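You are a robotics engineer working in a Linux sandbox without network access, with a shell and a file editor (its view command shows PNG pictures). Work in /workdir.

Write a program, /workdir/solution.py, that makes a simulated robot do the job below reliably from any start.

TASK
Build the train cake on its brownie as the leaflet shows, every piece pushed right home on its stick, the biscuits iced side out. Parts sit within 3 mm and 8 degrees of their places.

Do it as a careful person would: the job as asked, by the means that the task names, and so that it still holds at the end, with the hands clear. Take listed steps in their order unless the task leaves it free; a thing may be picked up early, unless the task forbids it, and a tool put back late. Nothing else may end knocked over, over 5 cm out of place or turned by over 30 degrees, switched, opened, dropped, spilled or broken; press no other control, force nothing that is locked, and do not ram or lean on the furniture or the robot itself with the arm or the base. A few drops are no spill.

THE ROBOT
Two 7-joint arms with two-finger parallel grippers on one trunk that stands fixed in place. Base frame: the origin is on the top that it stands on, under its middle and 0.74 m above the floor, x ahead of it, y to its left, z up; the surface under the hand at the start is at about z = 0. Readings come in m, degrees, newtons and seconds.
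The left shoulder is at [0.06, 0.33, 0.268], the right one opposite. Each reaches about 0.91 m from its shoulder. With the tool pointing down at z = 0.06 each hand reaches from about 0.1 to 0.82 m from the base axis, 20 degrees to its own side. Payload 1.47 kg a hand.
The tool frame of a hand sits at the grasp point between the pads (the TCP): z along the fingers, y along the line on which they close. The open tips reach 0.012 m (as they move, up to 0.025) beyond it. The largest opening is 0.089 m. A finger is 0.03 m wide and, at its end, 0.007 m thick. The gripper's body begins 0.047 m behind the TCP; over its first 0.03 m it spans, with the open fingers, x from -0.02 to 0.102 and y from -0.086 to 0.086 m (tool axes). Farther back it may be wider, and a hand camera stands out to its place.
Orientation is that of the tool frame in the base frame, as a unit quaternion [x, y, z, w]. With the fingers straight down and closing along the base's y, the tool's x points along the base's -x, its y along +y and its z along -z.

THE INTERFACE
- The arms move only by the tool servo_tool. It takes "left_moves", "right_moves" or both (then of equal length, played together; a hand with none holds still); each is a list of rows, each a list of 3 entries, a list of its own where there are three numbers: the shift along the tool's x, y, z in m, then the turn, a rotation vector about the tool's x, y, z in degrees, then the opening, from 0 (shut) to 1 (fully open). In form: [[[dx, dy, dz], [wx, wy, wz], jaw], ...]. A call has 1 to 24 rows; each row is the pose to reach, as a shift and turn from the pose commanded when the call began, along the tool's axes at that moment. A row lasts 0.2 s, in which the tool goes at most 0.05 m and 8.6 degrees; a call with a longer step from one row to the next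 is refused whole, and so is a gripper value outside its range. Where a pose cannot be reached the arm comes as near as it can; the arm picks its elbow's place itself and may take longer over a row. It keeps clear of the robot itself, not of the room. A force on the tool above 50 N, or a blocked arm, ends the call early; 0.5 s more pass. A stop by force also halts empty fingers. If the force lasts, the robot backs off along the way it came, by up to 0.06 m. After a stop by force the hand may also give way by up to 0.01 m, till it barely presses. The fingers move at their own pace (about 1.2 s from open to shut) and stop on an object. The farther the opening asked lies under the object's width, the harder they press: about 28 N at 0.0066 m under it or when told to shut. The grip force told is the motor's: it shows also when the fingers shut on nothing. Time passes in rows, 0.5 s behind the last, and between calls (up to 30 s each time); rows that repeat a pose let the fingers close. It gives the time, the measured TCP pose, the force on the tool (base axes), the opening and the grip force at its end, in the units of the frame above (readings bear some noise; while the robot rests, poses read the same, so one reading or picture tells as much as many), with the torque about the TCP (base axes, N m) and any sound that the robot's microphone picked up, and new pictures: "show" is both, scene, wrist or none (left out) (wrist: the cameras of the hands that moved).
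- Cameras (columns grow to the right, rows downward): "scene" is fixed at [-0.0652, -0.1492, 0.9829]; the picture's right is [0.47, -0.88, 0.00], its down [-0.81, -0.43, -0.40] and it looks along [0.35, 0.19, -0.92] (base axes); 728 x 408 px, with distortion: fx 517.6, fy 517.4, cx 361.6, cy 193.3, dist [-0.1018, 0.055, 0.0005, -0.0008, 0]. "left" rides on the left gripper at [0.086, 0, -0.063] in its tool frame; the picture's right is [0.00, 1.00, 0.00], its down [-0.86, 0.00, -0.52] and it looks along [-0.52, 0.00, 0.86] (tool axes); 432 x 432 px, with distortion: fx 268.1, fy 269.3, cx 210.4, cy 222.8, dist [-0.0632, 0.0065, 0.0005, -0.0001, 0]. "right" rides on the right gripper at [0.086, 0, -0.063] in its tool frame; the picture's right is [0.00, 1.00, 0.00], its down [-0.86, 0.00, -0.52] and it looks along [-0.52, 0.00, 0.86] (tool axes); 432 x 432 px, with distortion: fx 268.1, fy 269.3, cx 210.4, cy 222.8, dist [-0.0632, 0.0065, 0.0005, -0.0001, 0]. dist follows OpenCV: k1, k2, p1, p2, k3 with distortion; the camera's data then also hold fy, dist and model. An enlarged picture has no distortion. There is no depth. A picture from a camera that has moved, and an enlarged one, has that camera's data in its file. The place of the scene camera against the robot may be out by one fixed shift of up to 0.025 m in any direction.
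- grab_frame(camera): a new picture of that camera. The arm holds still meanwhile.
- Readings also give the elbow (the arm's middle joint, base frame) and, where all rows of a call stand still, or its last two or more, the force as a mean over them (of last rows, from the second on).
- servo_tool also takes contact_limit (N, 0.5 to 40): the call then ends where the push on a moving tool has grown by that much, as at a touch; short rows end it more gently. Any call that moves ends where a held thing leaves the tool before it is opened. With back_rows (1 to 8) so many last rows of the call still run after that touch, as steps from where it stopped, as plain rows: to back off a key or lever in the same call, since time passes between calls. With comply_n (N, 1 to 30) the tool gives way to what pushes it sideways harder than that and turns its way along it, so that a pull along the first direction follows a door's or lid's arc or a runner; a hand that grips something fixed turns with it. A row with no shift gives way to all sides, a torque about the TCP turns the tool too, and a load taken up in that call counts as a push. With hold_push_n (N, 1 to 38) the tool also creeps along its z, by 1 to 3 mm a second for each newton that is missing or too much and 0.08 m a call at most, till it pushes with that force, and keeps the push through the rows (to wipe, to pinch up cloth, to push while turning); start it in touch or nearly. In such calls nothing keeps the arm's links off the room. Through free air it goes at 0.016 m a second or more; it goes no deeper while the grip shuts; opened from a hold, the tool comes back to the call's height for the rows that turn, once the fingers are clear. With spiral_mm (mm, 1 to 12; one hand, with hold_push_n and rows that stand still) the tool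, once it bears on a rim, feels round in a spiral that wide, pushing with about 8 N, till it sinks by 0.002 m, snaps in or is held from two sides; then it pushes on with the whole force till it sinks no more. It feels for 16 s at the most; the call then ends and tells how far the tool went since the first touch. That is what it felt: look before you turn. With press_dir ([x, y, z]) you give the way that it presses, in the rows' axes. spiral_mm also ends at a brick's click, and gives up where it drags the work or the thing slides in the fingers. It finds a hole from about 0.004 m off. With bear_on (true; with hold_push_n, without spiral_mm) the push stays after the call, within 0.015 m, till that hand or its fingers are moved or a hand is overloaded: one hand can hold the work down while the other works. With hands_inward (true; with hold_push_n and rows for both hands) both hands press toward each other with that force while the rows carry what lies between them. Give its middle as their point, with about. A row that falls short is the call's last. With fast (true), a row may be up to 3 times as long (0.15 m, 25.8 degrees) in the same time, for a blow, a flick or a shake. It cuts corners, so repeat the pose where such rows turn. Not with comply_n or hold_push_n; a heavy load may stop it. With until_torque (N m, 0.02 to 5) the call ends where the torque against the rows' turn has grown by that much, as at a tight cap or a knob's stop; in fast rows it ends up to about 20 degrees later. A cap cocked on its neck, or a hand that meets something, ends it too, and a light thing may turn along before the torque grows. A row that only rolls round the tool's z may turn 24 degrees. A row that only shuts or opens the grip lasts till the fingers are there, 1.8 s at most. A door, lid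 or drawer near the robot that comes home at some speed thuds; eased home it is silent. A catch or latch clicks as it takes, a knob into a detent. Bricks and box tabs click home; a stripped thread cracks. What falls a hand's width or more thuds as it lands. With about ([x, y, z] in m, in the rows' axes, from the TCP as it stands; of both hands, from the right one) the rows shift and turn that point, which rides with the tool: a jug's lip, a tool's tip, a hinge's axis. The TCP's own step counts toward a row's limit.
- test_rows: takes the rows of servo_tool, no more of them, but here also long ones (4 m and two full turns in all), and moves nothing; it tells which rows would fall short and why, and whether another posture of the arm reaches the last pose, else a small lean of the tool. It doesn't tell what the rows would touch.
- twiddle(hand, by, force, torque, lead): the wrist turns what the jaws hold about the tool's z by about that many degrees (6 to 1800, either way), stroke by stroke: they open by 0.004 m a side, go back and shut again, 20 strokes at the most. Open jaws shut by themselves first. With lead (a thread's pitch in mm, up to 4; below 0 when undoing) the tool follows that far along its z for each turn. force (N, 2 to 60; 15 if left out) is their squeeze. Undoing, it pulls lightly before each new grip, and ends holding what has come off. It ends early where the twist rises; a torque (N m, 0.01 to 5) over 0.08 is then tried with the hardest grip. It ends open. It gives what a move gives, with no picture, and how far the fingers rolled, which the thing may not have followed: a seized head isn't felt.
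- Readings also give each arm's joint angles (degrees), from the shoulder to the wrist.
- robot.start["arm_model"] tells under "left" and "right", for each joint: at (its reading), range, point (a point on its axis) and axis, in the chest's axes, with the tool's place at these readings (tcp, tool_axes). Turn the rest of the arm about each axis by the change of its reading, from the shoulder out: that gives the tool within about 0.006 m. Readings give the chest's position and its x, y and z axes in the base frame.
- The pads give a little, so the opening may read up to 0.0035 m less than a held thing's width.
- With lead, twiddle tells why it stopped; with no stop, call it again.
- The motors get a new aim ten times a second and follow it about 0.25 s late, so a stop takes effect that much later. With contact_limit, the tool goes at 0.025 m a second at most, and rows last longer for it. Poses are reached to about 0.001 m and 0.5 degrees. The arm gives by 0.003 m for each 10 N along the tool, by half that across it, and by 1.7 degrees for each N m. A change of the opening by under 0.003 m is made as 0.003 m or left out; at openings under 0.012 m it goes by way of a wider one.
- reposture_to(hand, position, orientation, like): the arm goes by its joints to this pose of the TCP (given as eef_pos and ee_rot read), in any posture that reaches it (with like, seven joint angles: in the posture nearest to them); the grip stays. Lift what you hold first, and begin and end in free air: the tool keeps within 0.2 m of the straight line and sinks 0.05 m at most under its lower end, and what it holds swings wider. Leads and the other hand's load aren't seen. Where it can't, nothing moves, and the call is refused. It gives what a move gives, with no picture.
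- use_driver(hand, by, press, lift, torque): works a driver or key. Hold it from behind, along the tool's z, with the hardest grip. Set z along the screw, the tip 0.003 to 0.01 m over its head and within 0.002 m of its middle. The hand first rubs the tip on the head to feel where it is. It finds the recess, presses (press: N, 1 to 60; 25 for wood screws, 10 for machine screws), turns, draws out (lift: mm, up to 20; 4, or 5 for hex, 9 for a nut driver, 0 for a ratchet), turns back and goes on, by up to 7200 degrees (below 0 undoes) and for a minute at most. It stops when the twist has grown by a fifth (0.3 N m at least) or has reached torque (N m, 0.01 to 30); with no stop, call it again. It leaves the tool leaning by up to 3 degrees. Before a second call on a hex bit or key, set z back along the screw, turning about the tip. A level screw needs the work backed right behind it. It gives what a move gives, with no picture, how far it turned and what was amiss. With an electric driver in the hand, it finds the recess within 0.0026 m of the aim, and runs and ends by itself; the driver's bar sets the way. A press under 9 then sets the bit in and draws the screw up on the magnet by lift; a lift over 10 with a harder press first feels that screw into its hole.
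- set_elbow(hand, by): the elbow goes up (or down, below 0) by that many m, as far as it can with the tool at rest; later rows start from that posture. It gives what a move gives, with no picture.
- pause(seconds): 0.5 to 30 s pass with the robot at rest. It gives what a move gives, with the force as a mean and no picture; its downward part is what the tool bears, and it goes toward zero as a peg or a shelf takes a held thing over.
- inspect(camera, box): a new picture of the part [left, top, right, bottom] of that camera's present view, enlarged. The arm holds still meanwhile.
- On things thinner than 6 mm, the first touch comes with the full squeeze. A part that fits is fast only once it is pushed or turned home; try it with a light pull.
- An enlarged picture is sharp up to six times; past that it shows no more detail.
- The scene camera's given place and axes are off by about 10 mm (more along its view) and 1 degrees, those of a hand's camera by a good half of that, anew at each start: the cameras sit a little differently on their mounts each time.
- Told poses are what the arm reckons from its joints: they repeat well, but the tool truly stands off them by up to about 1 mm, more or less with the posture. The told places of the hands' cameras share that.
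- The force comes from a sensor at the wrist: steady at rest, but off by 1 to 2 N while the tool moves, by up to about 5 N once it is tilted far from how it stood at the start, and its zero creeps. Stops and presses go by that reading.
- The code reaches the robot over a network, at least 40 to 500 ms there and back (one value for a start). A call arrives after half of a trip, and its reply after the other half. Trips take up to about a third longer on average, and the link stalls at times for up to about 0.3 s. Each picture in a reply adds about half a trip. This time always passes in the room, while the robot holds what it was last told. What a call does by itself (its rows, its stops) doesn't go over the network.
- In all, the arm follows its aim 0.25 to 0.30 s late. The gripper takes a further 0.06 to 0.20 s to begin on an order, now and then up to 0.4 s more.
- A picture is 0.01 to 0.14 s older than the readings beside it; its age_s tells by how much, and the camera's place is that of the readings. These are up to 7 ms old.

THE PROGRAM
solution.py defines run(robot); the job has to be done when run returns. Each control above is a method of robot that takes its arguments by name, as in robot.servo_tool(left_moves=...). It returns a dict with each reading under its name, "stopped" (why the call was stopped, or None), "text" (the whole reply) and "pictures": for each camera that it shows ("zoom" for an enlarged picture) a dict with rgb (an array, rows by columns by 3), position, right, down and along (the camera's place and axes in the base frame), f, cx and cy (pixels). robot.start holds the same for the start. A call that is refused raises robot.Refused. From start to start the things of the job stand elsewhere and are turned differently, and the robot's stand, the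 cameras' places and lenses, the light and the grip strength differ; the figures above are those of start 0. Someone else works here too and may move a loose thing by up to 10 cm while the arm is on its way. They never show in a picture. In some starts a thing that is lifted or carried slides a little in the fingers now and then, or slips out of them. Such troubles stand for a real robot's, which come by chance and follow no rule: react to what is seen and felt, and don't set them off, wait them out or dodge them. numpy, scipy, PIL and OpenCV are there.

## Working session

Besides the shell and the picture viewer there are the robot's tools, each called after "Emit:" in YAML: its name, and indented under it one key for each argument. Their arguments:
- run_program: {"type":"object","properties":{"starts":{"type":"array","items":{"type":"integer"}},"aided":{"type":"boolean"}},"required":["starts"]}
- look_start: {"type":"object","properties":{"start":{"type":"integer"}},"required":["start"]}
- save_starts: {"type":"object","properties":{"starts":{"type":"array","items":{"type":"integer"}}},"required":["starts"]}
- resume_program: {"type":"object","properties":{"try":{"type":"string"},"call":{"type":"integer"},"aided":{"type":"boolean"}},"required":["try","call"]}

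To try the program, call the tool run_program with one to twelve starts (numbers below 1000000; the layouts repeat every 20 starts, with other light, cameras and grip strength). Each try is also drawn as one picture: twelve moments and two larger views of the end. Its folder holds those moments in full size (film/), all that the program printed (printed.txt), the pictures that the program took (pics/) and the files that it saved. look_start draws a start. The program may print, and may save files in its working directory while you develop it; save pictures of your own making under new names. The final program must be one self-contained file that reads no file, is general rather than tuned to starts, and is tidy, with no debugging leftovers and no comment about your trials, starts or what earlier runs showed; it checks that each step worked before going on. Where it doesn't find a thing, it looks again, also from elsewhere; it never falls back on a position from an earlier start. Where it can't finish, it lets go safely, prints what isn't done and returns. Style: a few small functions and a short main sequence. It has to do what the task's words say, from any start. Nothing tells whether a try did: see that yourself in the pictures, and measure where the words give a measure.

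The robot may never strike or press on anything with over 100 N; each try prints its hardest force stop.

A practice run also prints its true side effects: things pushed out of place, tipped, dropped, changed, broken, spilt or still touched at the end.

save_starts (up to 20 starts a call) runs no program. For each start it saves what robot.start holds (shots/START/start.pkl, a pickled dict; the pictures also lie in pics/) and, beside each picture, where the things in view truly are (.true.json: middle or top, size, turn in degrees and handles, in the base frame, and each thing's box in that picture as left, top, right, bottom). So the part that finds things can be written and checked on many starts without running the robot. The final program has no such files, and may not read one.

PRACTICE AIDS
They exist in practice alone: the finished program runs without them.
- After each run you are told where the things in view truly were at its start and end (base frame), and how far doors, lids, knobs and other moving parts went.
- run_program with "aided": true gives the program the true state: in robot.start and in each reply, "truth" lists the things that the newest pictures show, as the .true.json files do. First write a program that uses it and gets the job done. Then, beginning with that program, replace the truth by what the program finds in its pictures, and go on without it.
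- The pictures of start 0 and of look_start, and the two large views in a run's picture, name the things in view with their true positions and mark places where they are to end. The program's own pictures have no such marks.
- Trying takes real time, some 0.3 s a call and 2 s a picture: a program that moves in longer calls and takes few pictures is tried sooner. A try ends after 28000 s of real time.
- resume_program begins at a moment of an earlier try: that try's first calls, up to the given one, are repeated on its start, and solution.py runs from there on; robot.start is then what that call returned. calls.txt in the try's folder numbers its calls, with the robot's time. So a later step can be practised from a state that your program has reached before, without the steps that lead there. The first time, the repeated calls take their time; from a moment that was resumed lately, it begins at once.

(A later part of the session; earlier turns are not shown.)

Emit:
run_program:
  starts: [50,51,52,53,56,58,59,63,74,77,88,89]

```text
start 50: the program ran to its end; ended at 1519 s after 975 calls; force stops 0; side effects: none; picture: runs/037_start50/film.png
truly, at the start (base frame, m): brownie chassis middle [0.32, -0.087, 0.069], turned -92.0 degrees; small biscuit wheel middle [0.255, 0.083, 0.037], turned -95.0 degrees; large biscuit wheel middle [0.262, 0.168, 0.043], turned -95.0 degrees; small biscuit wheel middle [0.23, -0.243, 0.037], turned -87.0 degrees; large biscuit wheel middle [0.235, -0.328, 0.043], turned -87.0 degrees; ring sweet middle [0.239, -0.408, 0.035], turned -87.0 degrees; swiss roll boiler middle [0.38, 0.131, 0.033], turned 71.0 degrees; chocolate biscuit middle [0.314, -0.404, 0.04], turned -87.0 degrees; cake cab middle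 [0.345, -0.246, 0.042], turned 42.0 degrees; chocolate roof middle [0.38, -0.325, 0.019], turned 3.0 degrees; wafer funnel middle [0.415, 0.209, 0.019], turned -85.0 degrees; gumdrop dome middle [0.311, -0.341, 0.028], turned 125.0 degrees; train cake leaflet middle [0.587, -0.113, 0.133], turned -88.0 degrees; second train cake board middle [0.315, -0.323, 0.016], turned -87.0 degrees; first train cake board middle [0.342, 0.162, 0.016], turned -95.0 degrees
truly, at the end (base frame, m): brownie chassis middle [0.321, -0.089, 0.069], turned -91.0 degrees; small biscuit wheel middle [0.275, -0.045, 0.036], turned 179.0 degrees; large biscuit wheel middle [0.379, -0.046, 0.042], turned 179.0 degrees; ring sweet middle [0.229, -0.066, 0.038], turned -91.0 degrees; small biscuit wheel middle [0.273, -0.131, 0.036], turned -1.0 degrees; large biscuit wheel middle [0.377, -0.133, 0.042], turned -1.0 degrees; ring sweet middle [0.229, -0.108, 0.037], turned -91.0 degrees; swiss roll boiler middle [0.288, -0.088, 0.081], turned -91.0 degrees; chocolate biscuit middle [0.239, -0.087, 0.082], turned -91.0 degrees; cake cab middle [0.381, -0.09, 0.09], turned 89.0 degrees; chocolate roof middle [0.381, -0.09, 0.135], turned 89.0 degrees; wafer funnel middle [0.269, -0.088, 0.117], turned -71.0 degrees; gumdrop dome middle [0.322, -0.088, 0.107], turned -161.0 degrees; second train cake board middle [0.315, -0.323, 0.016], turned -87.0 degrees

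start 51: the program ran to its end; ended at 1828 s after 1113 calls; force stops 0; side effects: none; picture: runs/037_start51/film.png
truly, at the start (base frame, m): brownie chassis middle [0.25, 0.064, 0.069], turned -91.0 degrees; small biscuit wheel middle [0.195, 0.23, 0.037], turned -90.0 degrees; large biscuit wheel middle [0.195, 0.315, 0.043], turned -90.0 degrees; ring sweet middle [0.195, 0.395, 0.035], turned -90.0 degrees; small biscuit wheel middle [0.189, -0.09, 0.037], turned -87.0 degrees; large biscuit wheel middle [0.193, -0.175, 0.043], turned -87.0 degrees; ring sweet middle [0.196, -0.255, 0.035], turned -87.0 degrees; swiss roll boiler middle [0.282, 0.255, 0.033], turned -113.0 degrees; chocolate biscuit middle [0.271, -0.251, 0.04], turned -87.0 degrees; cake cab middle [0.272, -0.078, 0.042], turned 74.0 degrees; chocolate roof middle [0.338, -0.173, 0.019], turned 3.0 degrees; wafer funnel middle [0.411, 0.27, 0.013], turned -95.0 degrees; gumdrop dome middle [0.268, -0.174, 0.028], turned -30.0 degrees; second train cake board middle [0.272, -0.171, 0.016], turned -87.0 degrees; train cake leaflet middle [0.55, 0.072, 0.133], turned -90.0 degrees; first train cake board middle [0.275, 0.315, 0.016], turned -90.0 degrees
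truly, at the end (base frame, m): brownie chassis middle [0.251, 0.062, 0.069], turned -91.0 degrees; small biscuit wheel middle [0.205, 0.105, 0.036], turned 179.0 degrees; large biscuit wheel middle [0.309, 0.104, 0.042], turned 180.0 degrees; ring sweet middle [0.16, 0.083, 0.037], turned 89.0 degrees; small biscuit wheel middle [0.204, 0.019, 0.036], turned -1.0 degrees; large biscuit wheel middle [0.308, 0.018, 0.042], turned -1.0 degrees; ring sweet middle [0.16, 0.041, 0.037], turned -91.0 degrees; swiss roll boiler middle [0.284, 0.062, 0.116], turned -97.0 degrees; chocolate biscuit middle [0.271, -0.251, 0.04], turned -87.0 degrees; cake cab middle [0.272, -0.078, 0.042], turned 74.0 degrees; chocolate roof middle [0.338, -0.173, 0.019], turned 3.0 degrees; wafer funnel middle [0.411, 0.27, 0.013], turned -95.0 degrees; gumdrop dome middle [0.268, -0.174, 0.028], turned -30.0 degrees; first train cake board middle [0.275, 0.315, 0.016], turned -90.0 degrees
Stopped: the boiler could not be put on. Not done: boiler, boiler door, cab, roof, dome, funnel.

start 52: the program ran to its end; ended at 986 s after 617 calls; force stops 0; side effects: none; picture: runs/037_start52/film.png
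truly, at the start (base frame, m): brownie chassis middle [0.275, -0.077, 0.069], turned -102.0 degrees; small biscuit wheel middle [0.195, 0.08, 0.037], turned -90.0 degrees; large biscuit wheel middle [0.195, 0.165, 0.043], turned -90.0 degrees; ring sweet middle [0.195, 0.245, 0.035], turned -90.0 degrees; small biscuit wheel middle [0.197, -0.245, 0.037], turned -91.0 degrees; large biscuit wheel middle [0.196, -0.33, 0.043], turned -91.0 degrees; swiss roll boiler middle [0.378, 0.09, 0.033], turned 98.0 degrees; chocolate biscuit middle [0.27, -0.411, 0.04], turned -91.0 degrees; cake cab middle [0.337, -0.252, 0.042], turned -91.0 degrees; chocolate roof middle [0.381, -0.349, 0.019], turned -3.0 degrees; wafer funnel middle [0.27, 0.148, 0.019], turned 28.0 degrees; gumdrop dome middle [0.27, -0.255, 0.028], turned 173.0 degrees; train cake leaflet middle [0.555, -0.075, 0.133], turned -90.0 degrees; second train cake board middle [0.276, -0.331, 0.016], turned -91.0 degrees; first train cake board middle [0.275, 0.165, 0.016], turned -90.0 degrees
truly, at the end (base frame, m): brownie chassis middle [0.276, -0.077, 0.069], turned -102.0 degrees; small biscuit wheel middle [0.239, -0.025, 0.036], turned 168.0 degrees; large biscuit wheel middle [0.34, -0.046, 0.042], turned 168.0 degrees; ring sweet middle [0.191, -0.038, 0.037], turned -102.0 degrees; small biscuit wheel middle [0.221, -0.109, 0.036], turned -12.0 degrees; large biscuit wheel middle [0.323, -0.131, 0.042], turned -12.0 degrees; ring sweet middle [0.182, -0.079, 0.037], turned 78.0 degrees; swiss roll boiler middle [0.243, -0.07, 0.081], turned -102.0 degrees; chocolate biscuit middle [0.195, -0.06, 0.082], turned -102.0 degrees; cake cab middle [0.334, -0.089, 0.09], turned -102.0 degrees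; chocolate roof middle [0.335, -0.089, 0.135], turned 78.0 degrees; wafer funnel middle [0.225, -0.067, 0.117], turned -149.0 degrees; gumdrop dome middle [0.277, -0.077, 0.107], turned 34.0 degrees; second train cake board middle [0.276, -0.331, 0.016], turned -91.0 degrees

start 53: the program ran to its end; ended at 1183 s after 742 calls; force stops 0; side effects: none; picture: runs/037_start53/film.png
truly, at the start (base frame, m): brownie chassis middle [0.262, 0.024, 0.069], turned -92.0 degrees; small biscuit wheel middle [0.184, 0.183, 0.037], turned -93.0 degrees; large biscuit wheel middle [0.188, 0.268, 0.043], turned -93.0 degrees; ring sweet middle [0.191, 0.348, 0.035], turned -93.0 degrees; small biscuit wheel middle [0.207, -0.14, 0.037], turned -86.0 degrees; large biscuit wheel middle [0.212, -0.225, 0.043], turned -86.0 degrees; ring sweet middle [0.217, -0.305, 0.035], turned -86.0 degrees; swiss roll boiler middle [0.292, 0.254, 0.033], turned 91.0 degrees; chocolate biscuit middle [0.292, -0.3, 0.04], turned -86.0 degrees; cake cab middle [0.27, -0.232, 0.042], turned 81.0 degrees; chocolate roof middle [0.345, -0.188, 0.019], turned 102.0 degrees; wafer funnel middle [0.396, 0.35, 0.013], turned -102.0 degrees; gumdrop dome middle [0.328, -0.289, 0.028], turned -10.0 degrees; train cake leaflet middle [0.536, 0.04, 0.133], turned -90.0 degrees; second train cake board middle [0.292, -0.22, 0.016], turned -86.0 degrees; first train cake board middle [0.268, 0.264, 0.016], turned -93.0 degrees
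truly, at the end (base frame, m): brownie chassis middle [0.267, 0.023, 0.069], turned -91.0 degrees; small biscuit wheel middle [0.221, 0.068, 0.036], turned 179.0 degrees; large biscuit wheel middle [0.325, 0.065, 0.042], turned 179.0 degrees; ring sweet middle [0.176, 0.046, 0.037], turned 89.0 degrees; small biscuit wheel middle [0.219, -0.019, 0.036], turned -1.0 degrees; large biscuit wheel middle [0.323, -0.021, 0.042], turned -1.0 degrees; ring sweet middle [0.175, 0.005, 0.037], turned -91.0 degrees; swiss roll boiler middle [0.234, 0.024, 0.081], turned -91.0 degrees; chocolate biscuit middle [0.185, 0.025, 0.082], turned -91.0 degrees; cake cab middle [0.327, 0.022, 0.09], turned 89.0 degrees; chocolate roof middle [0.327, 0.022, 0.135], turned 89.0 degrees; wafer funnel middle [0.215, 0.025, 0.117], turned 91.0 degrees; gumdrop dome middle [0.268, 0.023, 0.107], turned -158.0 degrees

start 56: the program ran to its end; ended at 1088 s after 655 calls; force stops 0; side effects: none; picture: runs/037_start56/film.png
truly, at the start (base frame, m): brownie chassis middle [0.271, -0.018, 0.069], turned -86.0 degrees; small biscuit wheel middle [0.209, 0.131, 0.037], turned -85.0 degrees; large biscuit wheel middle [0.202, 0.215, 0.043], turned -85.0 degrees; ring sweet middle [0.195, 0.295, 0.035], turned -85.0 degrees; small biscuit wheel middle [0.202, -0.177, 0.037], turned -96.0 degrees; large biscuit wheel middle [0.193, -0.262, 0.043], turned -96.0 degrees; ring sweet middle [0.184, -0.341, 0.035], turned -96.0 degrees; swiss roll boiler middle [0.367, 0.144, 0.033], turned -9.0 degrees; chocolate biscuit middle [0.259, -0.349, 0.04], turned -96.0 degrees; cake cab middle [0.351, -0.171, 0.042], turned 79.0 degrees; chocolate roof middle [0.337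, -0.283, 0.019], turned -6.0 degrees; wafer funnel middle [0.289, 0.239, 0.019], turned -115.0 degrees; gumdrop dome middle [0.264, -0.196, 0.028], turned -62.0 degrees; train cake leaflet middle [0.532, -0.041, 0.133], turned -94.0 degrees; first train cake board middle [0.282, 0.222, 0.016], turned -85.0 degrees; second train cake board middle [0.272, -0.27, 0.016], turned -96.0 degrees
truly, at the end (base frame, m): brownie chassis middle [0.272, -0.018, 0.069], turned -86.0 degrees; small biscuit wheel middle [0.222, 0.021, 0.036], turned -176.0 degrees; large biscuit wheel middle [0.326, 0.029, 0.042], turned -176.0 degrees; ring sweet middle [0.179, -0.004, 0.037], turned -86.0 degrees; small biscuit wheel middle [0.228, -0.065, 0.036], turned 4.0 degrees; large biscuit wheel middle [0.332, -0.057, 0.042], turned 4.0 degrees; ring sweet middle [0.182, -0.046, 0.037], turned 94.0 degrees; swiss roll boiler middle [0.239, -0.021, 0.081], turned -85.0 degrees; chocolate biscuit middle [0.19, -0.025, 0.082], turned -85.0 degrees; cake cab middle [0.332, -0.014, 0.09], turned 94.0 degrees; chocolate roof middle [0.332, -0.014, 0.135], turned -86.0 degrees; wafer funnel middle [0.22, -0.022, 0.117], turned -14.0 degrees; gumdrop dome middle [0.273, -0.018, 0.107], turned 170.0 degrees

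start 58: the program ran to its end; ended at 1470 s after 977 calls; force stops 0; side effects: none; picture: runs/037_start58/film.png
truly, at the start (base frame, m): brownie chassis middle [0.335, -0.12, 0.069], turned -86.0 degrees; small biscuit wheel middle [0.245, 0.03, 0.037], turned -90.0 degrees; large biscuit wheel middle [0.245, 0.115, 0.043], turned -90.0 degrees; ring sweet middle [0.245, 0.195, 0.035], turned -90.0 degrees; small biscuit wheel middle [0.25, -0.281, 0.037], turned -86.0 degrees; large biscuit wheel middle [0.257, -0.365, 0.043], turned -86.0 degrees; ring sweet middle [0.262, -0.445, 0.035], turned -86.0 degrees; swiss roll boiler middle [0.391, 0.087, 0.033], turned -109.0 degrees; chocolate biscuit middle [0.337, -0.44, 0.04], turned -86.0 degrees; cake cab middle [0.318, -0.327, 0.042], turned -89.0 degrees; chocolate roof middle [0.405, -0.316, 0.019], turned -67.0 degrees; wafer funnel middle [0.294, 0.216, 0.019], turned 3.0 degrees; gumdrop dome middle [0.405, -0.387, 0.028], turned 155.0 degrees; train cake leaflet middle [0.585, -0.148, 0.133], turned -91.0 degrees; first train cake board middle [0.325, 0.115, 0.016], turned -90.0 degrees; second train cake board middle [0.336, -0.36, 0.016], turned -86.0 degrees
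truly, at the end (base frame, m): brownie chassis middle [0.338, -0.121, 0.069], turned -86.0 degrees; small biscuit wheel middle [0.288, -0.081, 0.036], turned -177.0 degrees; large biscuit wheel middle [0.392, -0.075, 0.042], turned -176.0 degrees; ring sweet middle [0.245, -0.106, 0.037], turned -86.0 degrees; small biscuit wheel middle [0.293, -0.167, 0.036], turned 4.0 degrees; large biscuit wheel middle [0.397, -0.161, 0.042], turned 4.0 degrees; ring sweet middle [0.247, -0.148, 0.037], turned -86.0 degrees; swiss roll boiler middle [0.305, -0.123, 0.081], turned -87.0 degrees; chocolate biscuit middle [0.256, -0.125, 0.082], turned -87.0 degrees; cake cab middle [0.398, -0.118, 0.09], turned 93.0 degrees; chocolate roof middle [0.398, -0.118, 0.135], turned -87.0 degrees; wafer funnel middle [0.287, -0.124, 0.117], turned -150.0 degrees; gumdrop dome middle [0.339, -0.121, 0.107], turned -107.0 degrees; second train cake board middle [0.336, -0.36, 0.016], turned -86.0 degrees

start 59: the program ran to its end; ended at 1109 s after 643 calls; force stops 0; side effects: none; picture: runs/037_start59/film.png
truly, at the start (base frame, m): brownie chassis middle [0.325, 0.026, 0.069], turned -92.0 degrees; small biscuit wheel middle [0.25, 0.178, 0.037], turned -80.0 degrees; large biscuit wheel middle [0.236, 0.262, 0.043], turned -80.0 degrees; ring sweet middle [0.222, 0.341, 0.035], turned -80.0 degrees; small biscuit wheel middle [0.243, -0.127, 0.037], turned -89.0 degrees; large biscuit wheel middle [0.245, -0.212, 0.043], turned -89.0 degrees; ring sweet middle [0.246, -0.292, 0.035], turned -89.0 degrees; swiss roll boiler middle [0.339, 0.219, 0.033], turned 144.0 degrees; chocolate biscuit middle [0.321, -0.29, 0.04], turned -89.0 degrees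; cake cab middle [0.301, -0.144, 0.042], turned 93.0 degrees; chocolate roof middle [0.39, -0.214, 0.019], turned 1.0 degrees; wafer funnel middle [0.44, 0.292, 0.013], turned -84.0 degrees; gumdrop dome middle [0.328, -0.229, 0.028], turned 2.0 degrees; second train cake board middle [0.325, -0.21, 0.016], turned -89.0 degrees; train cake leaflet middle [0.572, -0.01, 0.133], turned -89.0 degrees; first train cake board middle [0.315, 0.275, 0.016], turned -80.0 degrees
truly, at the end (base frame, m): brownie chassis middle [0.329, 0.024, 0.069], turned -92.0 degrees; small biscuit wheel middle [0.284, 0.07, 0.036], turned 178.0 degrees; large biscuit wheel middle [0.388, 0.065, 0.042], turned 178.0 degrees; ring sweet middle [0.239, 0.049, 0.037], turned 88.0 degrees; small biscuit wheel middle [0.28, -0.017, 0.036], turned -2.0 degrees; large biscuit wheel middle [0.384, -0.021, 0.042], turned -2.0 degrees; ring sweet middle [0.237, 0.007, 0.037], turned 88.0 degrees; swiss roll boiler middle [0.296, 0.026, 0.081], turned -93.0 degrees; chocolate biscuit middle [0.247, 0.028, 0.082], turned -93.0 degrees; cake cab middle [0.39, 0.022, 0.09], turned 87.0 degrees; chocolate roof middle [0.389, 0.021, 0.135], turned 88.0 degrees; wafer funnel middle [0.277, 0.027, 0.117], turned -95.0 degrees; gumdrop dome middle [0.33, 0.024, 0.107], turned -136.0 degrees

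start 63: the program ran to its end; ended at 1514 s after 979 calls; force stops 0; side effects: none; picture: runs/037_start63/film.png
truly, at the start (base frame, m): brownie chassis middle [0.235, 0.028, 0.069], turned 96.0 degrees; small biscuit wheel middle [0.245, 0.18, 0.037], turned -90.0 degrees; large biscuit wheel middle [0.245, 0.265, 0.043], turned -90.0 degrees; ring sweet middle [0.245, 0.345, 0.035], turned -90.0 degrees; small biscuit wheel middle [0.248, -0.15, 0.037], turned -85.0 degrees; large biscuit wheel middle [0.255, -0.235, 0.043], turned -85.0 degrees; ring sweet middle [0.261, -0.315, 0.035], turned -85.0 degrees; swiss roll boiler middle [0.34, 0.162, 0.033], turned -93.0 degrees; chocolate biscuit middle [0.336, -0.309, 0.04], turned -85.0 degrees; cake cab middle [0.339, -0.116, 0.042], turned 77.0 degrees; chocolate roof middle [0.354, -0.232, 0.019], turned 24.0 degrees; wafer funnel middle [0.295, 0.304, 0.019], turned 40.0 degrees; gumdrop dome middle [0.432, -0.275, 0.028], turned -1.0 degrees; second train cake board middle [0.335, -0.229, 0.016], turned -85.0 degrees; train cake leaflet middle [0.601, 0.039, 0.133], turned -92.0 degrees; first train cake board middle [0.325, 0.265, 0.016], turned -90.0 degrees
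truly, at the end (base frame, m): brownie chassis middle [0.234, 0.027, 0.069], turned 96.0 degrees; small biscuit wheel middle [0.276, 0.074, 0.036], turned -174.0 degrees; large biscuit wheel middle [0.172, 0.063, 0.042], turned -174.0 degrees; ring sweet middle [0.327, 0.015, 0.038], turned -84.0 degrees; small biscuit wheel middle [0.285, -0.011, 0.036], turned 6.0 degrees; large biscuit wheel middle [0.181, -0.022, 0.042], turned 6.0 degrees; ring sweet middle [0.322, 0.057, 0.038], turned -84.0 degrees; swiss roll boiler middle [0.346, 0.218, 0.035], turned 97.0 degrees; chocolate biscuit middle [0.336, -0.309, 0.04], turned -85.0 degrees; cake cab middle [0.339, -0.116, 0.042], turned 77.0 degrees; chocolate roof middle [0.354, -0.232, 0.019], turned 24.0 degrees; wafer funnel middle [0.295, 0.304, 0.019], turned 40.0 degrees; gumdrop dome middle [0.432, -0.275, 0.028], turned -1.0 degrees
Stopped: the boiler could not be put on. Not done: boiler, boiler door, cab, roof, dome, funnel.

start 74: the program ran to its end; ended at 1589 s after 1053 calls; force stops 0; side effects: none; picture: runs/037_start74/film.png
truly, at the start (base frame, m): brownie chassis middle [0.27, 0.025, 0.069], turned -90.0 degrees; small biscuit wheel middle [0.199, 0.185, 0.037], turned -94.0 degrees; large biscuit wheel middle [0.204, 0.269, 0.043], turned -94.0 degrees; small biscuit wheel middle [0.199, -0.134, 0.037], turned -91.0 degrees; large biscuit wheel middle [0.198, -0.219, 0.043], turned -91.0 degrees; ring sweet middle [0.197, -0.299, 0.035], turned -91.0 degrees; swiss roll boiler middle [0.362, 0.151, 0.033], turned 84.0 degrees; chocolate biscuit middle [0.272, -0.3, 0.04], turned -91.0 degrees; cake cab middle [0.36, -0.176, 0.042], turned -88.0 degrees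; chocolate roof middle [0.26, -0.117, 0.019], turned 95.0 degrees; wafer funnel middle [0.276, 0.265, 0.019], turned 172.0 degrees; gumdrop dome middle [0.388, -0.215, 0.019], turned 1.0 degrees; train cake leaflet middle [0.547, -0.004, 0.133], turned -89.0 degrees; second train cake board middle [0.278, -0.22, 0.016], turned -91.0 degrees; first train cake board middle [0.284, 0.264, 0.016], turned -94.0 degrees
truly, at the end (base frame, m): brownie chassis middle [0.282, 0.028, 0.069], turned -90.0 degrees; small biscuit wheel middle [0.235, 0.071, 0.036], turned 180.0 degrees; large biscuit wheel middle [0.339, 0.072, 0.042], turned 180.0 degrees; ring sweet middle [0.19, 0.049, 0.037], turned 90.0 degrees; small biscuit wheel middle [0.235, -0.015, 0.036], turned 0.0 degrees; large biscuit wheel middle [0.339, -0.015, 0.042], turned 0.0 degrees; ring sweet middle [0.171, 0.007, 0.019], turned -79.0 degrees; swiss roll boiler middle [0.47, 0.33, 0.025], turned -178.0 degrees; chocolate biscuit middle [0.272, -0.3, 0.04], turned -91.0 degrees; cake cab middle [0.36, -0.176, 0.042], turned -88.0 degrees; chocolate roof middle [0.26, -0.117, 0.019], turned 95.0 degrees; wafer funnel middle [0.276, 0.265, 0.019], turned 172.0 degrees; gumdrop dome middle [0.388, -0.215, 0.019], turned 1.0 degrees
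Stopped: the boiler could not be put on. Not done: boiler, boiler door, cab, roof, dome, funnel.

start 77: the program ran to its end; ended at 1137 s after 758 calls; force stops 0; side effects: none; picture: runs/037_start77/film.png
truly, at the start (base frame, m): brownie chassis middle [0.313, -0.026, 0.069], turned -85.0 degrees; small biscuit wheel middle [0.229, 0.132, 0.037], turned -91.0 degrees; small biscuit wheel middle [0.223, -0.2, 0.037], turned -81.0 degrees; large biscuit wheel middle [0.235, -0.284, 0.043], turned -81.0 degrees; ring sweet middle [0.247, -0.363, 0.035], turned -81.0 degrees; swiss roll boiler middle [0.315, 0.229, 0.033], turned -102.0 degrees; chocolate biscuit middle [0.321, -0.352, 0.04], turned -81.0 degrees; cake cab middle [0.41, -0.161, 0.042], turned 171.0 degrees; chocolate roof middle [0.326, -0.27, 0.019], turned 17.0 degrees; wafer funnel middle [0.418, 0.152, 0.017], turned 96.0 degrees; gumdrop dome middle [0.49, -0.299, 0.011], turned 156.0 degrees; train cake leaflet middle [0.587, -0.049, 0.133], turned -85.0 degrees; second train cake board middle [0.314, -0.272, 0.016], turned -81.0 degrees; first train cake board middle [0.311, 0.216, 0.016], turned -91.0 degrees
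truly, at the end (base frame, m): brownie chassis middle [0.314, -0.026, 0.069], turned -85.0 degrees; small biscuit wheel middle [0.264, 0.014, 0.036], turned -175.0 degrees; large biscuit wheel middle [0.367, 0.022, 0.042], turned -175.0 degrees; ring sweet middle [0.221, -0.012, 0.037], turned -85.0 degrees; small biscuit wheel middle [0.27, -0.072, 0.036], turned 5.0 degrees; large biscuit wheel middle [0.374, -0.064, 0.042], turned -175.0 degrees; ring sweet middle [0.224, -0.054, 0.038], turned 95.0 degrees; swiss roll boiler middle [0.281, -0.028, 0.081], turned -85.0 degrees; chocolate biscuit middle [0.233, -0.032, 0.082], turned -85.0 degrees; cake cab middle [0.373, -0.02, 0.09], turned -85.0 degrees; chocolate roof middle [0.373, -0.021, 0.135], turned 94.0 degrees; wafer funnel middle [0.262, -0.03, 0.117], turned -49.0 degrees; gumdrop dome middle [0.316, -0.025, 0.107], turned 155.0 degrees

start 88: the program ran to its end; ended at 1044 s after 663 calls; force stops 0; side effects: none; picture: runs/037_start88/film.png
truly, at the start (base frame, m): brownie chassis middle [0.256, -0.084, 0.069], turned -91.0 degrees; small biscuit wheel middle [0.186, 0.076, 0.037], turned -87.0 degrees; large biscuit wheel middle [0.181, 0.16, 0.043], turned -87.0 degrees; small biscuit wheel middle [0.208, -0.234, 0.037], turned -94.0 degrees; large biscuit wheel middle [0.202, -0.319, 0.043], turned -94.0 degrees; ring sweet middle [0.197, -0.399, 0.035], turned -94.0 degrees; swiss roll boiler middle [0.311, 0.065, 0.033], turned 85.0 degrees; chocolate biscuit middle [0.272, -0.404, 0.04], turned -94.0 degrees; cake cab middle [0.303, -0.229, 0.042], turned -119.0 degrees; chocolate roof middle [0.347, -0.334, 0.019], turned -4.0 degrees; gumdrop dome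 middle [0.351, -0.415, 0.032], turned -94.0 degrees; train cake leaflet middle [0.534, -0.082, 0.133], turned -91.0 degrees; first train cake board middle [0.261, 0.165, 0.016], turned -87.0 degrees; second train cake board middle [0.282, -0.325, 0.016], turned -94.0 degrees
truly, at the end (base frame, m): brownie chassis middle [0.259, -0.084, 0.069], turned -92.0 degrees; small biscuit wheel middle [0.213, -0.04, 0.036], turned 178.0 degrees; large biscuit wheel middle [0.317, -0.042, 0.042], turned 179.0 degrees; ring sweet middle [0.168, -0.061, 0.037], turned 88.0 degrees; small biscuit wheel middle [0.211, -0.126, 0.036], turned -2.0 degrees; large biscuit wheel middle [0.315, -0.129, 0.042], turned -2.0 degrees; ring sweet middle [0.167, -0.103, 0.037], turned 88.0 degrees; swiss roll boiler middle [0.227, -0.083, 0.081], turned -91.0 degrees; chocolate biscuit middle [0.178, -0.082, 0.082], turned -91.0 degrees; cake cab middle [0.319, -0.086, 0.09], turned -91.0 degrees; chocolate roof middle [0.319, -0.086, 0.135], turned -92.0 degrees; wafer funnel middle [0.208, -0.084, 0.117], turned -48.0 degrees; gumdrop dome middle [0.261, -0.084, 0.107], turned 70.0 degrees; second train cake board middle [0.282, -0.325, 0.016], turned -94.0 degrees

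start 89: the program ran to its end; ended at 1129 s after 702 calls; force stops 0; side effects: none; picture: runs/037_start89/film.png
truly, at the start (base frame, m): brownie chassis middle [0.26, 0.014, 0.069], turned -96.0 degrees; small biscuit wheel middle [0.194, 0.178, 0.037], turned -97.0 degrees; large biscuit wheel middle [0.204, 0.263, 0.043], turned -97.0 degrees; ring sweet middle [0.213, 0.342, 0.035], turned -97.0 degrees; small biscuit wheel middle [0.203, -0.137, 0.037], turned -96.0 degrees; large biscuit wheel middle [0.194, -0.222, 0.043], turned -96.0 degrees; ring sweet middle [0.185, -0.301, 0.035], turned -96.0 degrees; swiss roll boiler middle [0.371, 0.189, 0.033], turned 21.0 degrees; chocolate biscuit middle [0.26, -0.309, 0.04], turned -96.0 degrees; cake cab middle [0.259, -0.137, 0.042], turned 77.0 degrees; chocolate roof middle [0.381, -0.257, 0.019], turned -93.0 degrees; wafer funnel middle [0.302, 0.345, 0.019], turned -53.0 degrees; gumdrop dome middle [0.36, -0.134, 0.028], turned -9.0 degrees; train cake leaflet middle [0.539, 0.0, 0.133], turned -90.0 degrees; first train cake board middle [0.283, 0.253, 0.016], turned -97.0 degrees; second train cake board middle [0.273, -0.23, 0.016], turned -96.0 degrees
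truly, at the end (base frame, m): brownie chassis middle [0.259, 0.004, 0.069], turned -98.0 degrees; small biscuit wheel middle [0.218, 0.054, 0.036], turned 172.0 degrees; large biscuit wheel middle [0.321, 0.039, 0.042], turned 172.0 degrees; ring sweet middle [0.171, 0.037, 0.037], turned 82.0 degrees; small biscuit wheel middle [0.206, -0.032, 0.036], turned -8.0 degrees; large biscuit wheel middle [0.309, -0.047, 0.042], turned -8.0 degrees; ring sweet middle [0.165, -0.004, 0.038], turned -98.0 degrees; swiss roll boiler middle [0.226, 0.009, 0.081], turned -98.0 degrees; chocolate biscuit middle [0.177, 0.015, 0.082], turned -98.0 degrees; cake cab middle [0.318, -0.005, 0.09], turned 82.0 degrees; chocolate roof middle [0.318, -0.004, 0.135], turned -98.0 degrees; wafer funnel middle [0.208, 0.012, 0.117], turned -3.0 degrees; gumdrop dome middle [0.261, 0.004, 0.107], turned -148.0 degrees
```

```bash
cd /workdir; python dg.py 037 14 | cut -c1-150
```

```text
037_start50      23
   452|rear right w| confirm ring sweet 0.30 @[267.7 247.9 36.2] d<[0.9 0.5 0.3] [-0.0 -0.0 -0.3]>
   546|front left w| confirm ring sweet 0.31 @[240.1 -410.6 37.6] d<[-0.8 -2.3 1.3] [0.1 -0.3 0.2]>
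   634|rear left wh| confirm ring sweet 0.37 @[239.8 -408.5 36.3] d<[-1.1 -0.2 -0.0] [-0.0 -0.3 -0.4]>
   720|right buffer| confirm ring sweet 0.44 @[268.4 248.8 34.4] d<[0.1 0.3 -0.1] [0.0 0.1 -0.7]>
   818|left buffer| confirm chocolate biscuit 0.43 @[313.8 -402.9 40.0] d<[-2.3 0.5 -0.2] [-0.0 0.3 0.3]>
   818|left buffer| confirm gumdrop 0.44 @[312.3 -339.8 29.1] d<[-0.1 0.4 0.1] [-0.5 -0.7 -0.1]>
   841|left buffer| in hand 0.92 1 @[12.0 -0.4 18.5] d<[0.1 -0.4 0.4] [-0.1 8.4 -0.7]> 15.40
   921|boiler| search boiler 0.76 @[379.6 130.6 31.9] x2
  1050|boiler| TROUBLE stopped in row 5 (left hand): the held thing left the tool; the commanded pose is now the measure
  1091|boiler| search boiler 0.76 @[379.0 131.5 32.4] x2
  1218|boiler| in hand 0.80 12 @[8.6 0.0 23.2] d<[0.4 0.0 12.3] [0.1 -3.7 0.0]> 1.00
  1229|boiler| in hand 0.30 12 @[9.3 0.2 19.8] d<[0.8 0.2 -1.7] [0.8 12.3 -0.2]> 0.00
  1233|boiler| TROUBLE the boiler is not to be seen in the fingers
  1242|boiler| recheck boiler 0.00 @[296.6 -86.6 30.0] d<[0.0 0.0 0.0] [0.0 0.0 0.0]>
037_start51 1935 70
   579|front left w| confirm ring sweet 0.43 @[194.6 -255.2 35.8] d<[0.0 -0.3 0.1] [0.1 -0.7 0.8]>
   613|front left w| in hand 0.94 3 @[8.7 -0.2 4.2] d<[-0.0 -0.6 -8.5] [0.0 0.1 0.1]> 15.60
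   750|right buffer| confirm ring sweet 0.37 @[195.4 393.9 35.5] d<[-0.3 0.6 -0.2] [0.0 0.1 -0.2]>
   937|boiler| search boiler 0.75 @[281.9 253.8 33.8] x2
  1060|boiler| in hand 0.83 12 @[-7.9 1.1 19.0] d<[0.7 1.2 3.3] [0.3 -0.5 0.3]> 0.70
  1072|boiler| in hand 0.26 12 @[-0.7 1.2 22.4] d<[7.2 -0.2 2.8] [-0.2 4.5 -2.3]> 0.00
  1076|boiler| TROUBLE the boiler is not to be seen in the fingers
  1086|boiler| recheck boiler 0.00 @[225.4 61.7 30.0] d<[0.0 0.0 0.0] [0.0 0.0 0.0]>
  1101|boiler| search boiler 0 None
  1101|boiler| recheck boiler 0.00 @[225.4 61.7 30.0] d<[0.0 0.0 0.0] [0.0 0.0 0.0]>
  1178|boiler| search boiler 0 None
  1178|boiler| recheck boiler 0.00 @[225.4 61.7 30.0] d<[0.0 0.0 0.0] [0.0 0.0 0.0]>
  1195|boiler| search boiler 0 None
  1195|boiler| recheck boiler 0.00 @[225.4 61.7 30.0] d<[0.0 0.0 0.0] [0.0 0.0 0.0]>
037_start52      10
   414|front right | confirm ring sweet 0.43 @[194.0 245.0 34.4] d<[1.1 0.2 0.2] [-0.1 -0.9 -0.9]>
   486|rear right w| confirm ring sweet 0.38 @[194.3 244.1 34.3] d<[1.4 -0.8 0.1] [0.1 -0.2 0.9]>
   580|front left w| confirm small wheel 0.38 @[196.3 -244.5 37.1] d<[0.4 0.5 -0.1] [-0.0 -0.5 -0.3]>
   580|front left w| confirm ring sweet 0.37 @[194.8 -410.3 37.0] d<[-0.6 0.7 -0.6] [0.0 -0.1 0.1]>
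   653|rear left wh| confirm chocolate biscuit 0.40 @[269.8 -410.3 41.0] d<[-1.1 1.1 -0.7] [0.0 0.4 0.8]>
   653|rear left wh| confirm gumdrop 0.41 @[270.4 -254.6 28.5] d<[0.6 2.5 0.7] [-0.5 -0.2 -0.0]>
   653|rear left wh| confirm ring sweet 0.43 @[196.0 -409.8 36.9] d<[0.6 1.2 -0.7] [-0.0 -0.3 -0.6]>
   939|boiler| in hand 0.78 12 @[8.4 -0.5 15.3] d<[0.5 -0.5 3.6] [0.0 -0.2 -0.3]> 1.10
   984|boiler| felt to 3.00
  1083|cab| confirm gumdrop 0.43 @[270.3 -256.7 27.7] d<[0.4 0.3 -0.1] [0.6 -0.5 0.2]>
037_start53      12
   450|front right | confirm ring sweet 0.25 @[193.4 349.0 37.9] d<[1.7 0.2 0.5] [-0.0 -0.1 -0.2]>
   632|front left w| confirm ring sweet 0.34 @[215.5 -306.2 33.0] d<[2.5 0.4 0.2] [0.0 0.2 0.4]>
   711|rear left wh| confirm gumdrop 0.41 @[329.4 -288.0 41.3] d<[-0.1 0.6 -0.3] [0.3 -0.2 -0.1]>
   711|rear left wh| confirm ring sweet 0.38 @[213.5 -306.9 33.0] d<[0.6 -0.3 0.2] [-0.0 0.1 -0.0]>
   885|right buffer| seated right buffer 0.94 1 <[-0.1 -0.1 -2.4] [-0.2 -0.2 -0.0]>
   932|left buffer| in hand 0.90 1 @[12.1 -0.2 19.6] d<[0.2 -0.2 1.4] [-0.0 9.9 -0.2]> 16.70
   964|left buffer| felt to 15.40
  1044|boiler| search boiler 0.76 @[291.6 253.6 31.9] x2
  1180|boiler| in hand 0.83 12 @[7.5 0.5 17.8] d<[0.1 0.5 7.0] [0.4 0.2 0.0]> 1.80
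  1253|boiler door| confirm chocolate biscuit 0.43 @[291.2 -300.0 40.4] d<[-0.1 0.5 0.1] [-0.0 0.4 0.5]>
  1253|boiler door| confirm gumdrop 0.44 @[329.4 -288.8 41.3] d<[-0.0 -0.1 -0.4] [0.2 0.4 -0.1]>
  1398|cab| felt to 3.00
037_start56      13
   495|rear right w| confirm ring sweet 0.38 @[196.4 296.5 35.3] d<[1.3 1.1 0.6] [-0.0 -0.2 -0.4]>
   592|front left w| confirm small wheel 0.44 @[202.0 -177.9 37.0] d<[-0.1 -0.5 -0.1] [-0.0 -0.2 -1.3]>
   592|front left w| confirm ring sweet 0.35 @[184.7 -341.7 35.2] d<[1.3 -0.1 0.3] [0.0 -0.3 0.3]>
   676|rear left wh| confirm ring sweet 0.38 @[184.2 -342.1 35.1] d<[0.7 -0.5 0.2] [0.0 -0.2 0.2]>
   781|right buffer| confirm ring sweet 0.38 @[195.1 295.0 35.6] d<[-0.1 -0.1 -0.1] [-0.1 0.3 -0.7]>
   871|left buffer| confirm ring sweet 0.36 @[184.9 -341.6 35.0] d<[0.4 -1.0 -0.3] [0.0 0.0 0.0]>
   984|boiler| in hand 0.79 12 @[7.7 0.4 18.0] d<[-0.2 0.4 7.6] [0.2 0.5 -0.0]> 1.20
  1029|boiler| felt to 3.00
  1213|cab| felt to 3.00
  1439|funnel| refused left <[271.5 256.0 44.1] az -22 lean 23 to 115>
  1444|funnel| refused right <[271.5 256.0 44.1] az -22 lean 23 to 115>
  1445|funnel| no plan 2 180
  1445|funnel| no plan 2 48
037_start58      20
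   800|left buffer| confirm ring sweet 0.35 @[262.8 -445.5 35.0] d<[0.5 0.2 -0.1] [0.0 -0.2 -0.7]>
   905|boiler| search boiler 0.71 @[391.3 86.9 32.8]
   936|boiler| in hand 0.30 12 @[-9.1 -0.0 3.2] d<[-1.1 0.2 -4.3] [-0.5 -9.0 1.4]> 0.00
   939|boiler| TROUBLE the boiler is not to be seen in the fingers
   978|boiler| in hand 0.31 12 @[-5.3 -0.1 4.8] d<[2.5 -0.1 -3.3] [-0.2 -7.0 0.4]> 0.00
   982|boiler| TROUBLE the boiler is not to be seen in the fingers
  1023|boiler| TROUBLE stopped in row 9 (left hand): the held thing left the tool; the commanded pose is now the measure
  1065|boiler| search boiler 0.70 @[416.3 75.8 32.6] x2
  1193|boiler| in hand 0.37 12 @[-11.2 1.3 20.6] d<[-3.7 1.2 9.6] [0.4 15.7 -1.1]> 0.60
  1197|boiler| TROUBLE the boiler is not to be seen in the fingers
  1236|boiler| in hand 0.90 5 @[-0.4 0.0 31.3] d<[-4.8 0.0 21.4] [0.4 -15.8 -0.1]> 1.20
  1244|boiler| in hand 0.18 12 @[0.0 0.1 31.4] d<[0.4 0.1 0.2] [-0.1 -0.7 0.2]> 0.20
  1244|boiler| TROUBLE the boiler is not to be seen in the fingers
  1254|boiler| recheck boiler 0.00 @[312.0 -123.0 30.0] d<[0.0 0.0 0.0] [0.0 0.0 0.0]>
037_start59      3
   683|rear left wh| confirm ring sweet 0.38 @[245.6 -291.9 35.3] d<[-1.1 0.0 -0.2] [0.1 -0.3 0.8]>
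  1000|boiler| in hand 0.85 12 @[-11.9 0.3 19.4] d<[-4.4 0.2 8.4] [0.0 14.6 -0.5]> 2.00
  1243|cab| seated cab 0.91 1 <[-0.2 -0.6 1.9] [-0.1 -0.2 -0.4]>
037_start63 1685 23
   626|rear left wh| confirm ring sweet 0.44 @[244.9 344.6 35.4] d<[-0.4 -0.5 -0.3] [-0.0 -0.7 -0.7]>
   910|boiler| TROUBLE stopped in row 6 (right hand): the held thing left the tool; the commanded pose is now the measur
   954|boiler| search boiler 0.73 @[339.4 161.1 32.5]
   990|boiler| TROUBLE stopped in row 6 (right hand): the held thing left the tool; the commanded pose is now the measur
  1045|boiler| in hand 0.78 12 @[8.9 -0.2 22.7] d<[0.6 -0.2 12.1] [-0.6 0.0 0.5]> 0.60
  1056|boiler| in hand 0.31 12 @[12.9 0.1 17.5] d<[4.2 0.1 -4.4] [0.1 4.8 -0.2]> 0.00
  1060|boiler| TROUBLE the boiler is not to be seen in the fingers
  1069|boiler| recheck boiler 0.00 @[274.3 29.8 30.0] d<[0.0 0.0 0.0] [0.0 0.0 0.0]>
  1088|boiler| search boiler 0.73 @[346.9 158.8 31.9]
  1117|boiler| confirm boiler 0.03 @[346.8 159.4 32.5] d<[0.2 0.6 0.1] [0.0 0.2 -0.7]>
  1117|boiler| TROUBLE the boiler has been moved
  1136|boiler| recheck boiler 0.00 @[345.3 158.3 32.7] d<[-1.2 -0.1 0.2] [-0.0 0.5 2.6]>
  1153|boiler| search boiler 0.68 @[349.2 225.7 34.5] x4
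  1301|boiler| TROUBLE the boiler is not to be seen
037_start74 2098 48
   478|rear right w| confirm ring sweet 0.42 @[209.7 350.1 35.6] d<[0.2 0.3 -0.0] [-0.0 -0.1 -0.1]>
   647|rear left wh| confirm ring sweet 0.43 @[195.3 -299.9 35.4] d<[0.5 -1.3 0.5] [0.0 -0.4 1.3]>
   738|right buffer| confirm ring sweet 0.43 @[209.1 350.0 35.0] d<[-0.1 0.3 -0.1] [-0.1 -1.0 0.2]>
   861|left buffer| confirm ring sweet 0.38 @[196.8 -298.8 34.4] d<[0.2 0.0 -0.0] [-0.0 -0.2 -0.1]>
   869|left buffer| no plan 2 2198
   891|left buffer| no plan 1 16
   925|left buffer| felt to 9.50
   931|left buffer| seated left buffer 0.87 3 <[-0.1 0.3 8.9] [-0.2 0.2 -0.0]> x2
   982|left buffer| felt to 6.62
   994|left buffer| seated left buffer 0.71 5 <[-0.0 -0.0 9.1] [0.2 1.2 -0.0]> x2
  1160|boiler| search boiler 0.74 @[361.8 152.0 32.5] x2
  1307|boiler| TROUBLE stopped in row 10 (left hand): the held thing left the tool; the commanded pose is now the measur
  1338|boiler| recheck boiler 0.00 @[478.8 384.7 20.7] d<[0.0 0.0 0.0] [0.0 0.0 0.0]>
  1357|boiler| search boiler 0.63 @[348.0 170.9 34.2] x2
037_start77      16
   450|front right | in hand 0.89 2 @[8.6 -0.1 9.5] d<[-0.0 -0.1 -3.5] [-0.0 -0.1 -0.1]> 20.60
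   482|rear right w| confirm ring sweet 0.40 @[231.1 297.0 35.9] d<[0.1 0.9 0.4] [-0.0 -0.1 -0.3]>
   571|front left w| confirm ring sweet 0.33 @[247.4 -364.1 35.0] d<[0.0 -0.3 0.1] [0.2 -0.6 0.8]>
   727|right buffer| confirm ring sweet 0.44 @[232.2 298.5 34.7] d<[0.5 0.8 0.3] [0.0 -0.1 0.9]>
   807|left buffer| confirm ring sweet 0.39 @[247.0 -363.5 34.9] d<[-0.5 -0.0 -0.1] [0.0 -0.1 -1.7]>
   872|left buffer| seated left buffer 0.74 5 <[0.2 -0.1 -1.9] [0.2 2.9 0.0]>
   909|boiler| search boiler 0.72 @[314.4 229.5 32.4] x2
  1030|boiler| in hand 0.82 12 @[-11.4 -0.2 19.5] d<[-2.5 -0.2 8.6] [0.3 15.0 -0.2]> 0.80
  1350|dome| no plan 2 524
  1371|dome| no plan 1 23
  1383|dome| in hand 0.98 2 @[3.2 -0.1 29.5] d<[2.1 -0.3 2.7] [0.0 -2.1 -0.1]> 4.20
  1406|dome| felt to 12
  1431|funnel| no plan 2 105
  1431|funnel| no plan 2 48
037_start88      10
   414|front right | confirm ring sweet 0.43 @[175.6 240.1 36.1] d<[-0.3 -0.0 0.1] [0.1 -0.4 0.6]>
   589|front left w| confirm ring sweet 0.37 @[195.9 -397.8 35.4] d<[-1.3 0.1 -0.3] [-0.0 -0.4 0.6]>
   848|left buffer| confirm ring sweet 0.39 @[196.5 -399.2 34.9] d<[-0.4 -0.6 -0.2] [0.0 0.0 0.7]>
   929|left buffer| seated left buffer 0.72 5 <[0.1 -0.0 -2.1] [0.0 2.2 0.0]>
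   974|boiler| in hand 0.85 12 @[8.0 -0.2 18.6] d<[0.5 -0.2 7.5] [-0.2 -0.1 -0.1]> 1.70
  1016|boiler| felt to 3.00
  1288|dome| recheck gumdrop 0.45 @[352.8 -414.4 31.4] d<[1.6 0.4 0.1] [3.4 -5.5 0.0]>
  1314|dome| in hand 0.95 1 @[8.9 0.1 30.6] d<[-2.7 0.1 1.6] [0.0 -4.8 0.0]> 6.10
  1420|funnel| no plan 2 209
  1420|funnel| no plan 2 48
037_start89      12
   543|rear right w| in hand 0.68 6 @[-9.0 0.0 21.2] d<[0.1 -0.3 6.8] [-0.0 4.7 -0.3]> 17.90
   553|rear right w| in hand 0.72 6 @[-8.8 1.0 24.5] d<[0.2 1.0 3.3] [0.0 0.8 0.0]> 18.40
   571|rear right w| felt to 12.30
   620|rear right w| seated rear right wheel 0.94 3 <[0.3 0.2 7.6] [-3.0 9.3 0.0]> x2
   704|front left w| confirm roof 0.43 @[382.4 -256.1 20.6] d<[1.2 0.4 0.5] [0.4 -0.6 0.3]>
   777|rear left wh| confirm ring sweet 0.41 @[186.2 -301.6 35.4] d<[1.3 -0.5 0.3] [-0.0 -0.2 0.2]>
   989|left buffer| no plan 2 2122
  1043|left buffer| no plan 1 16
  1095|left buffer| felt to 9.50
  1099|left buffer| seated left buffer 0.90 2 <[-0.2 0.1 7.2] [-0.3 0.2 0.0]> x2
  1526|dome| in hand 0.86 12 @[9.8 -0.2 34.1] d<[1.7 -0.0 6.0] [-0.1 -0.5 0.1]> 4.00
  1694|funnel| seated front left wheel 0.47 5 <[0.1 -0.2 1.6] [-1.0 -1.9 0.0]>
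```

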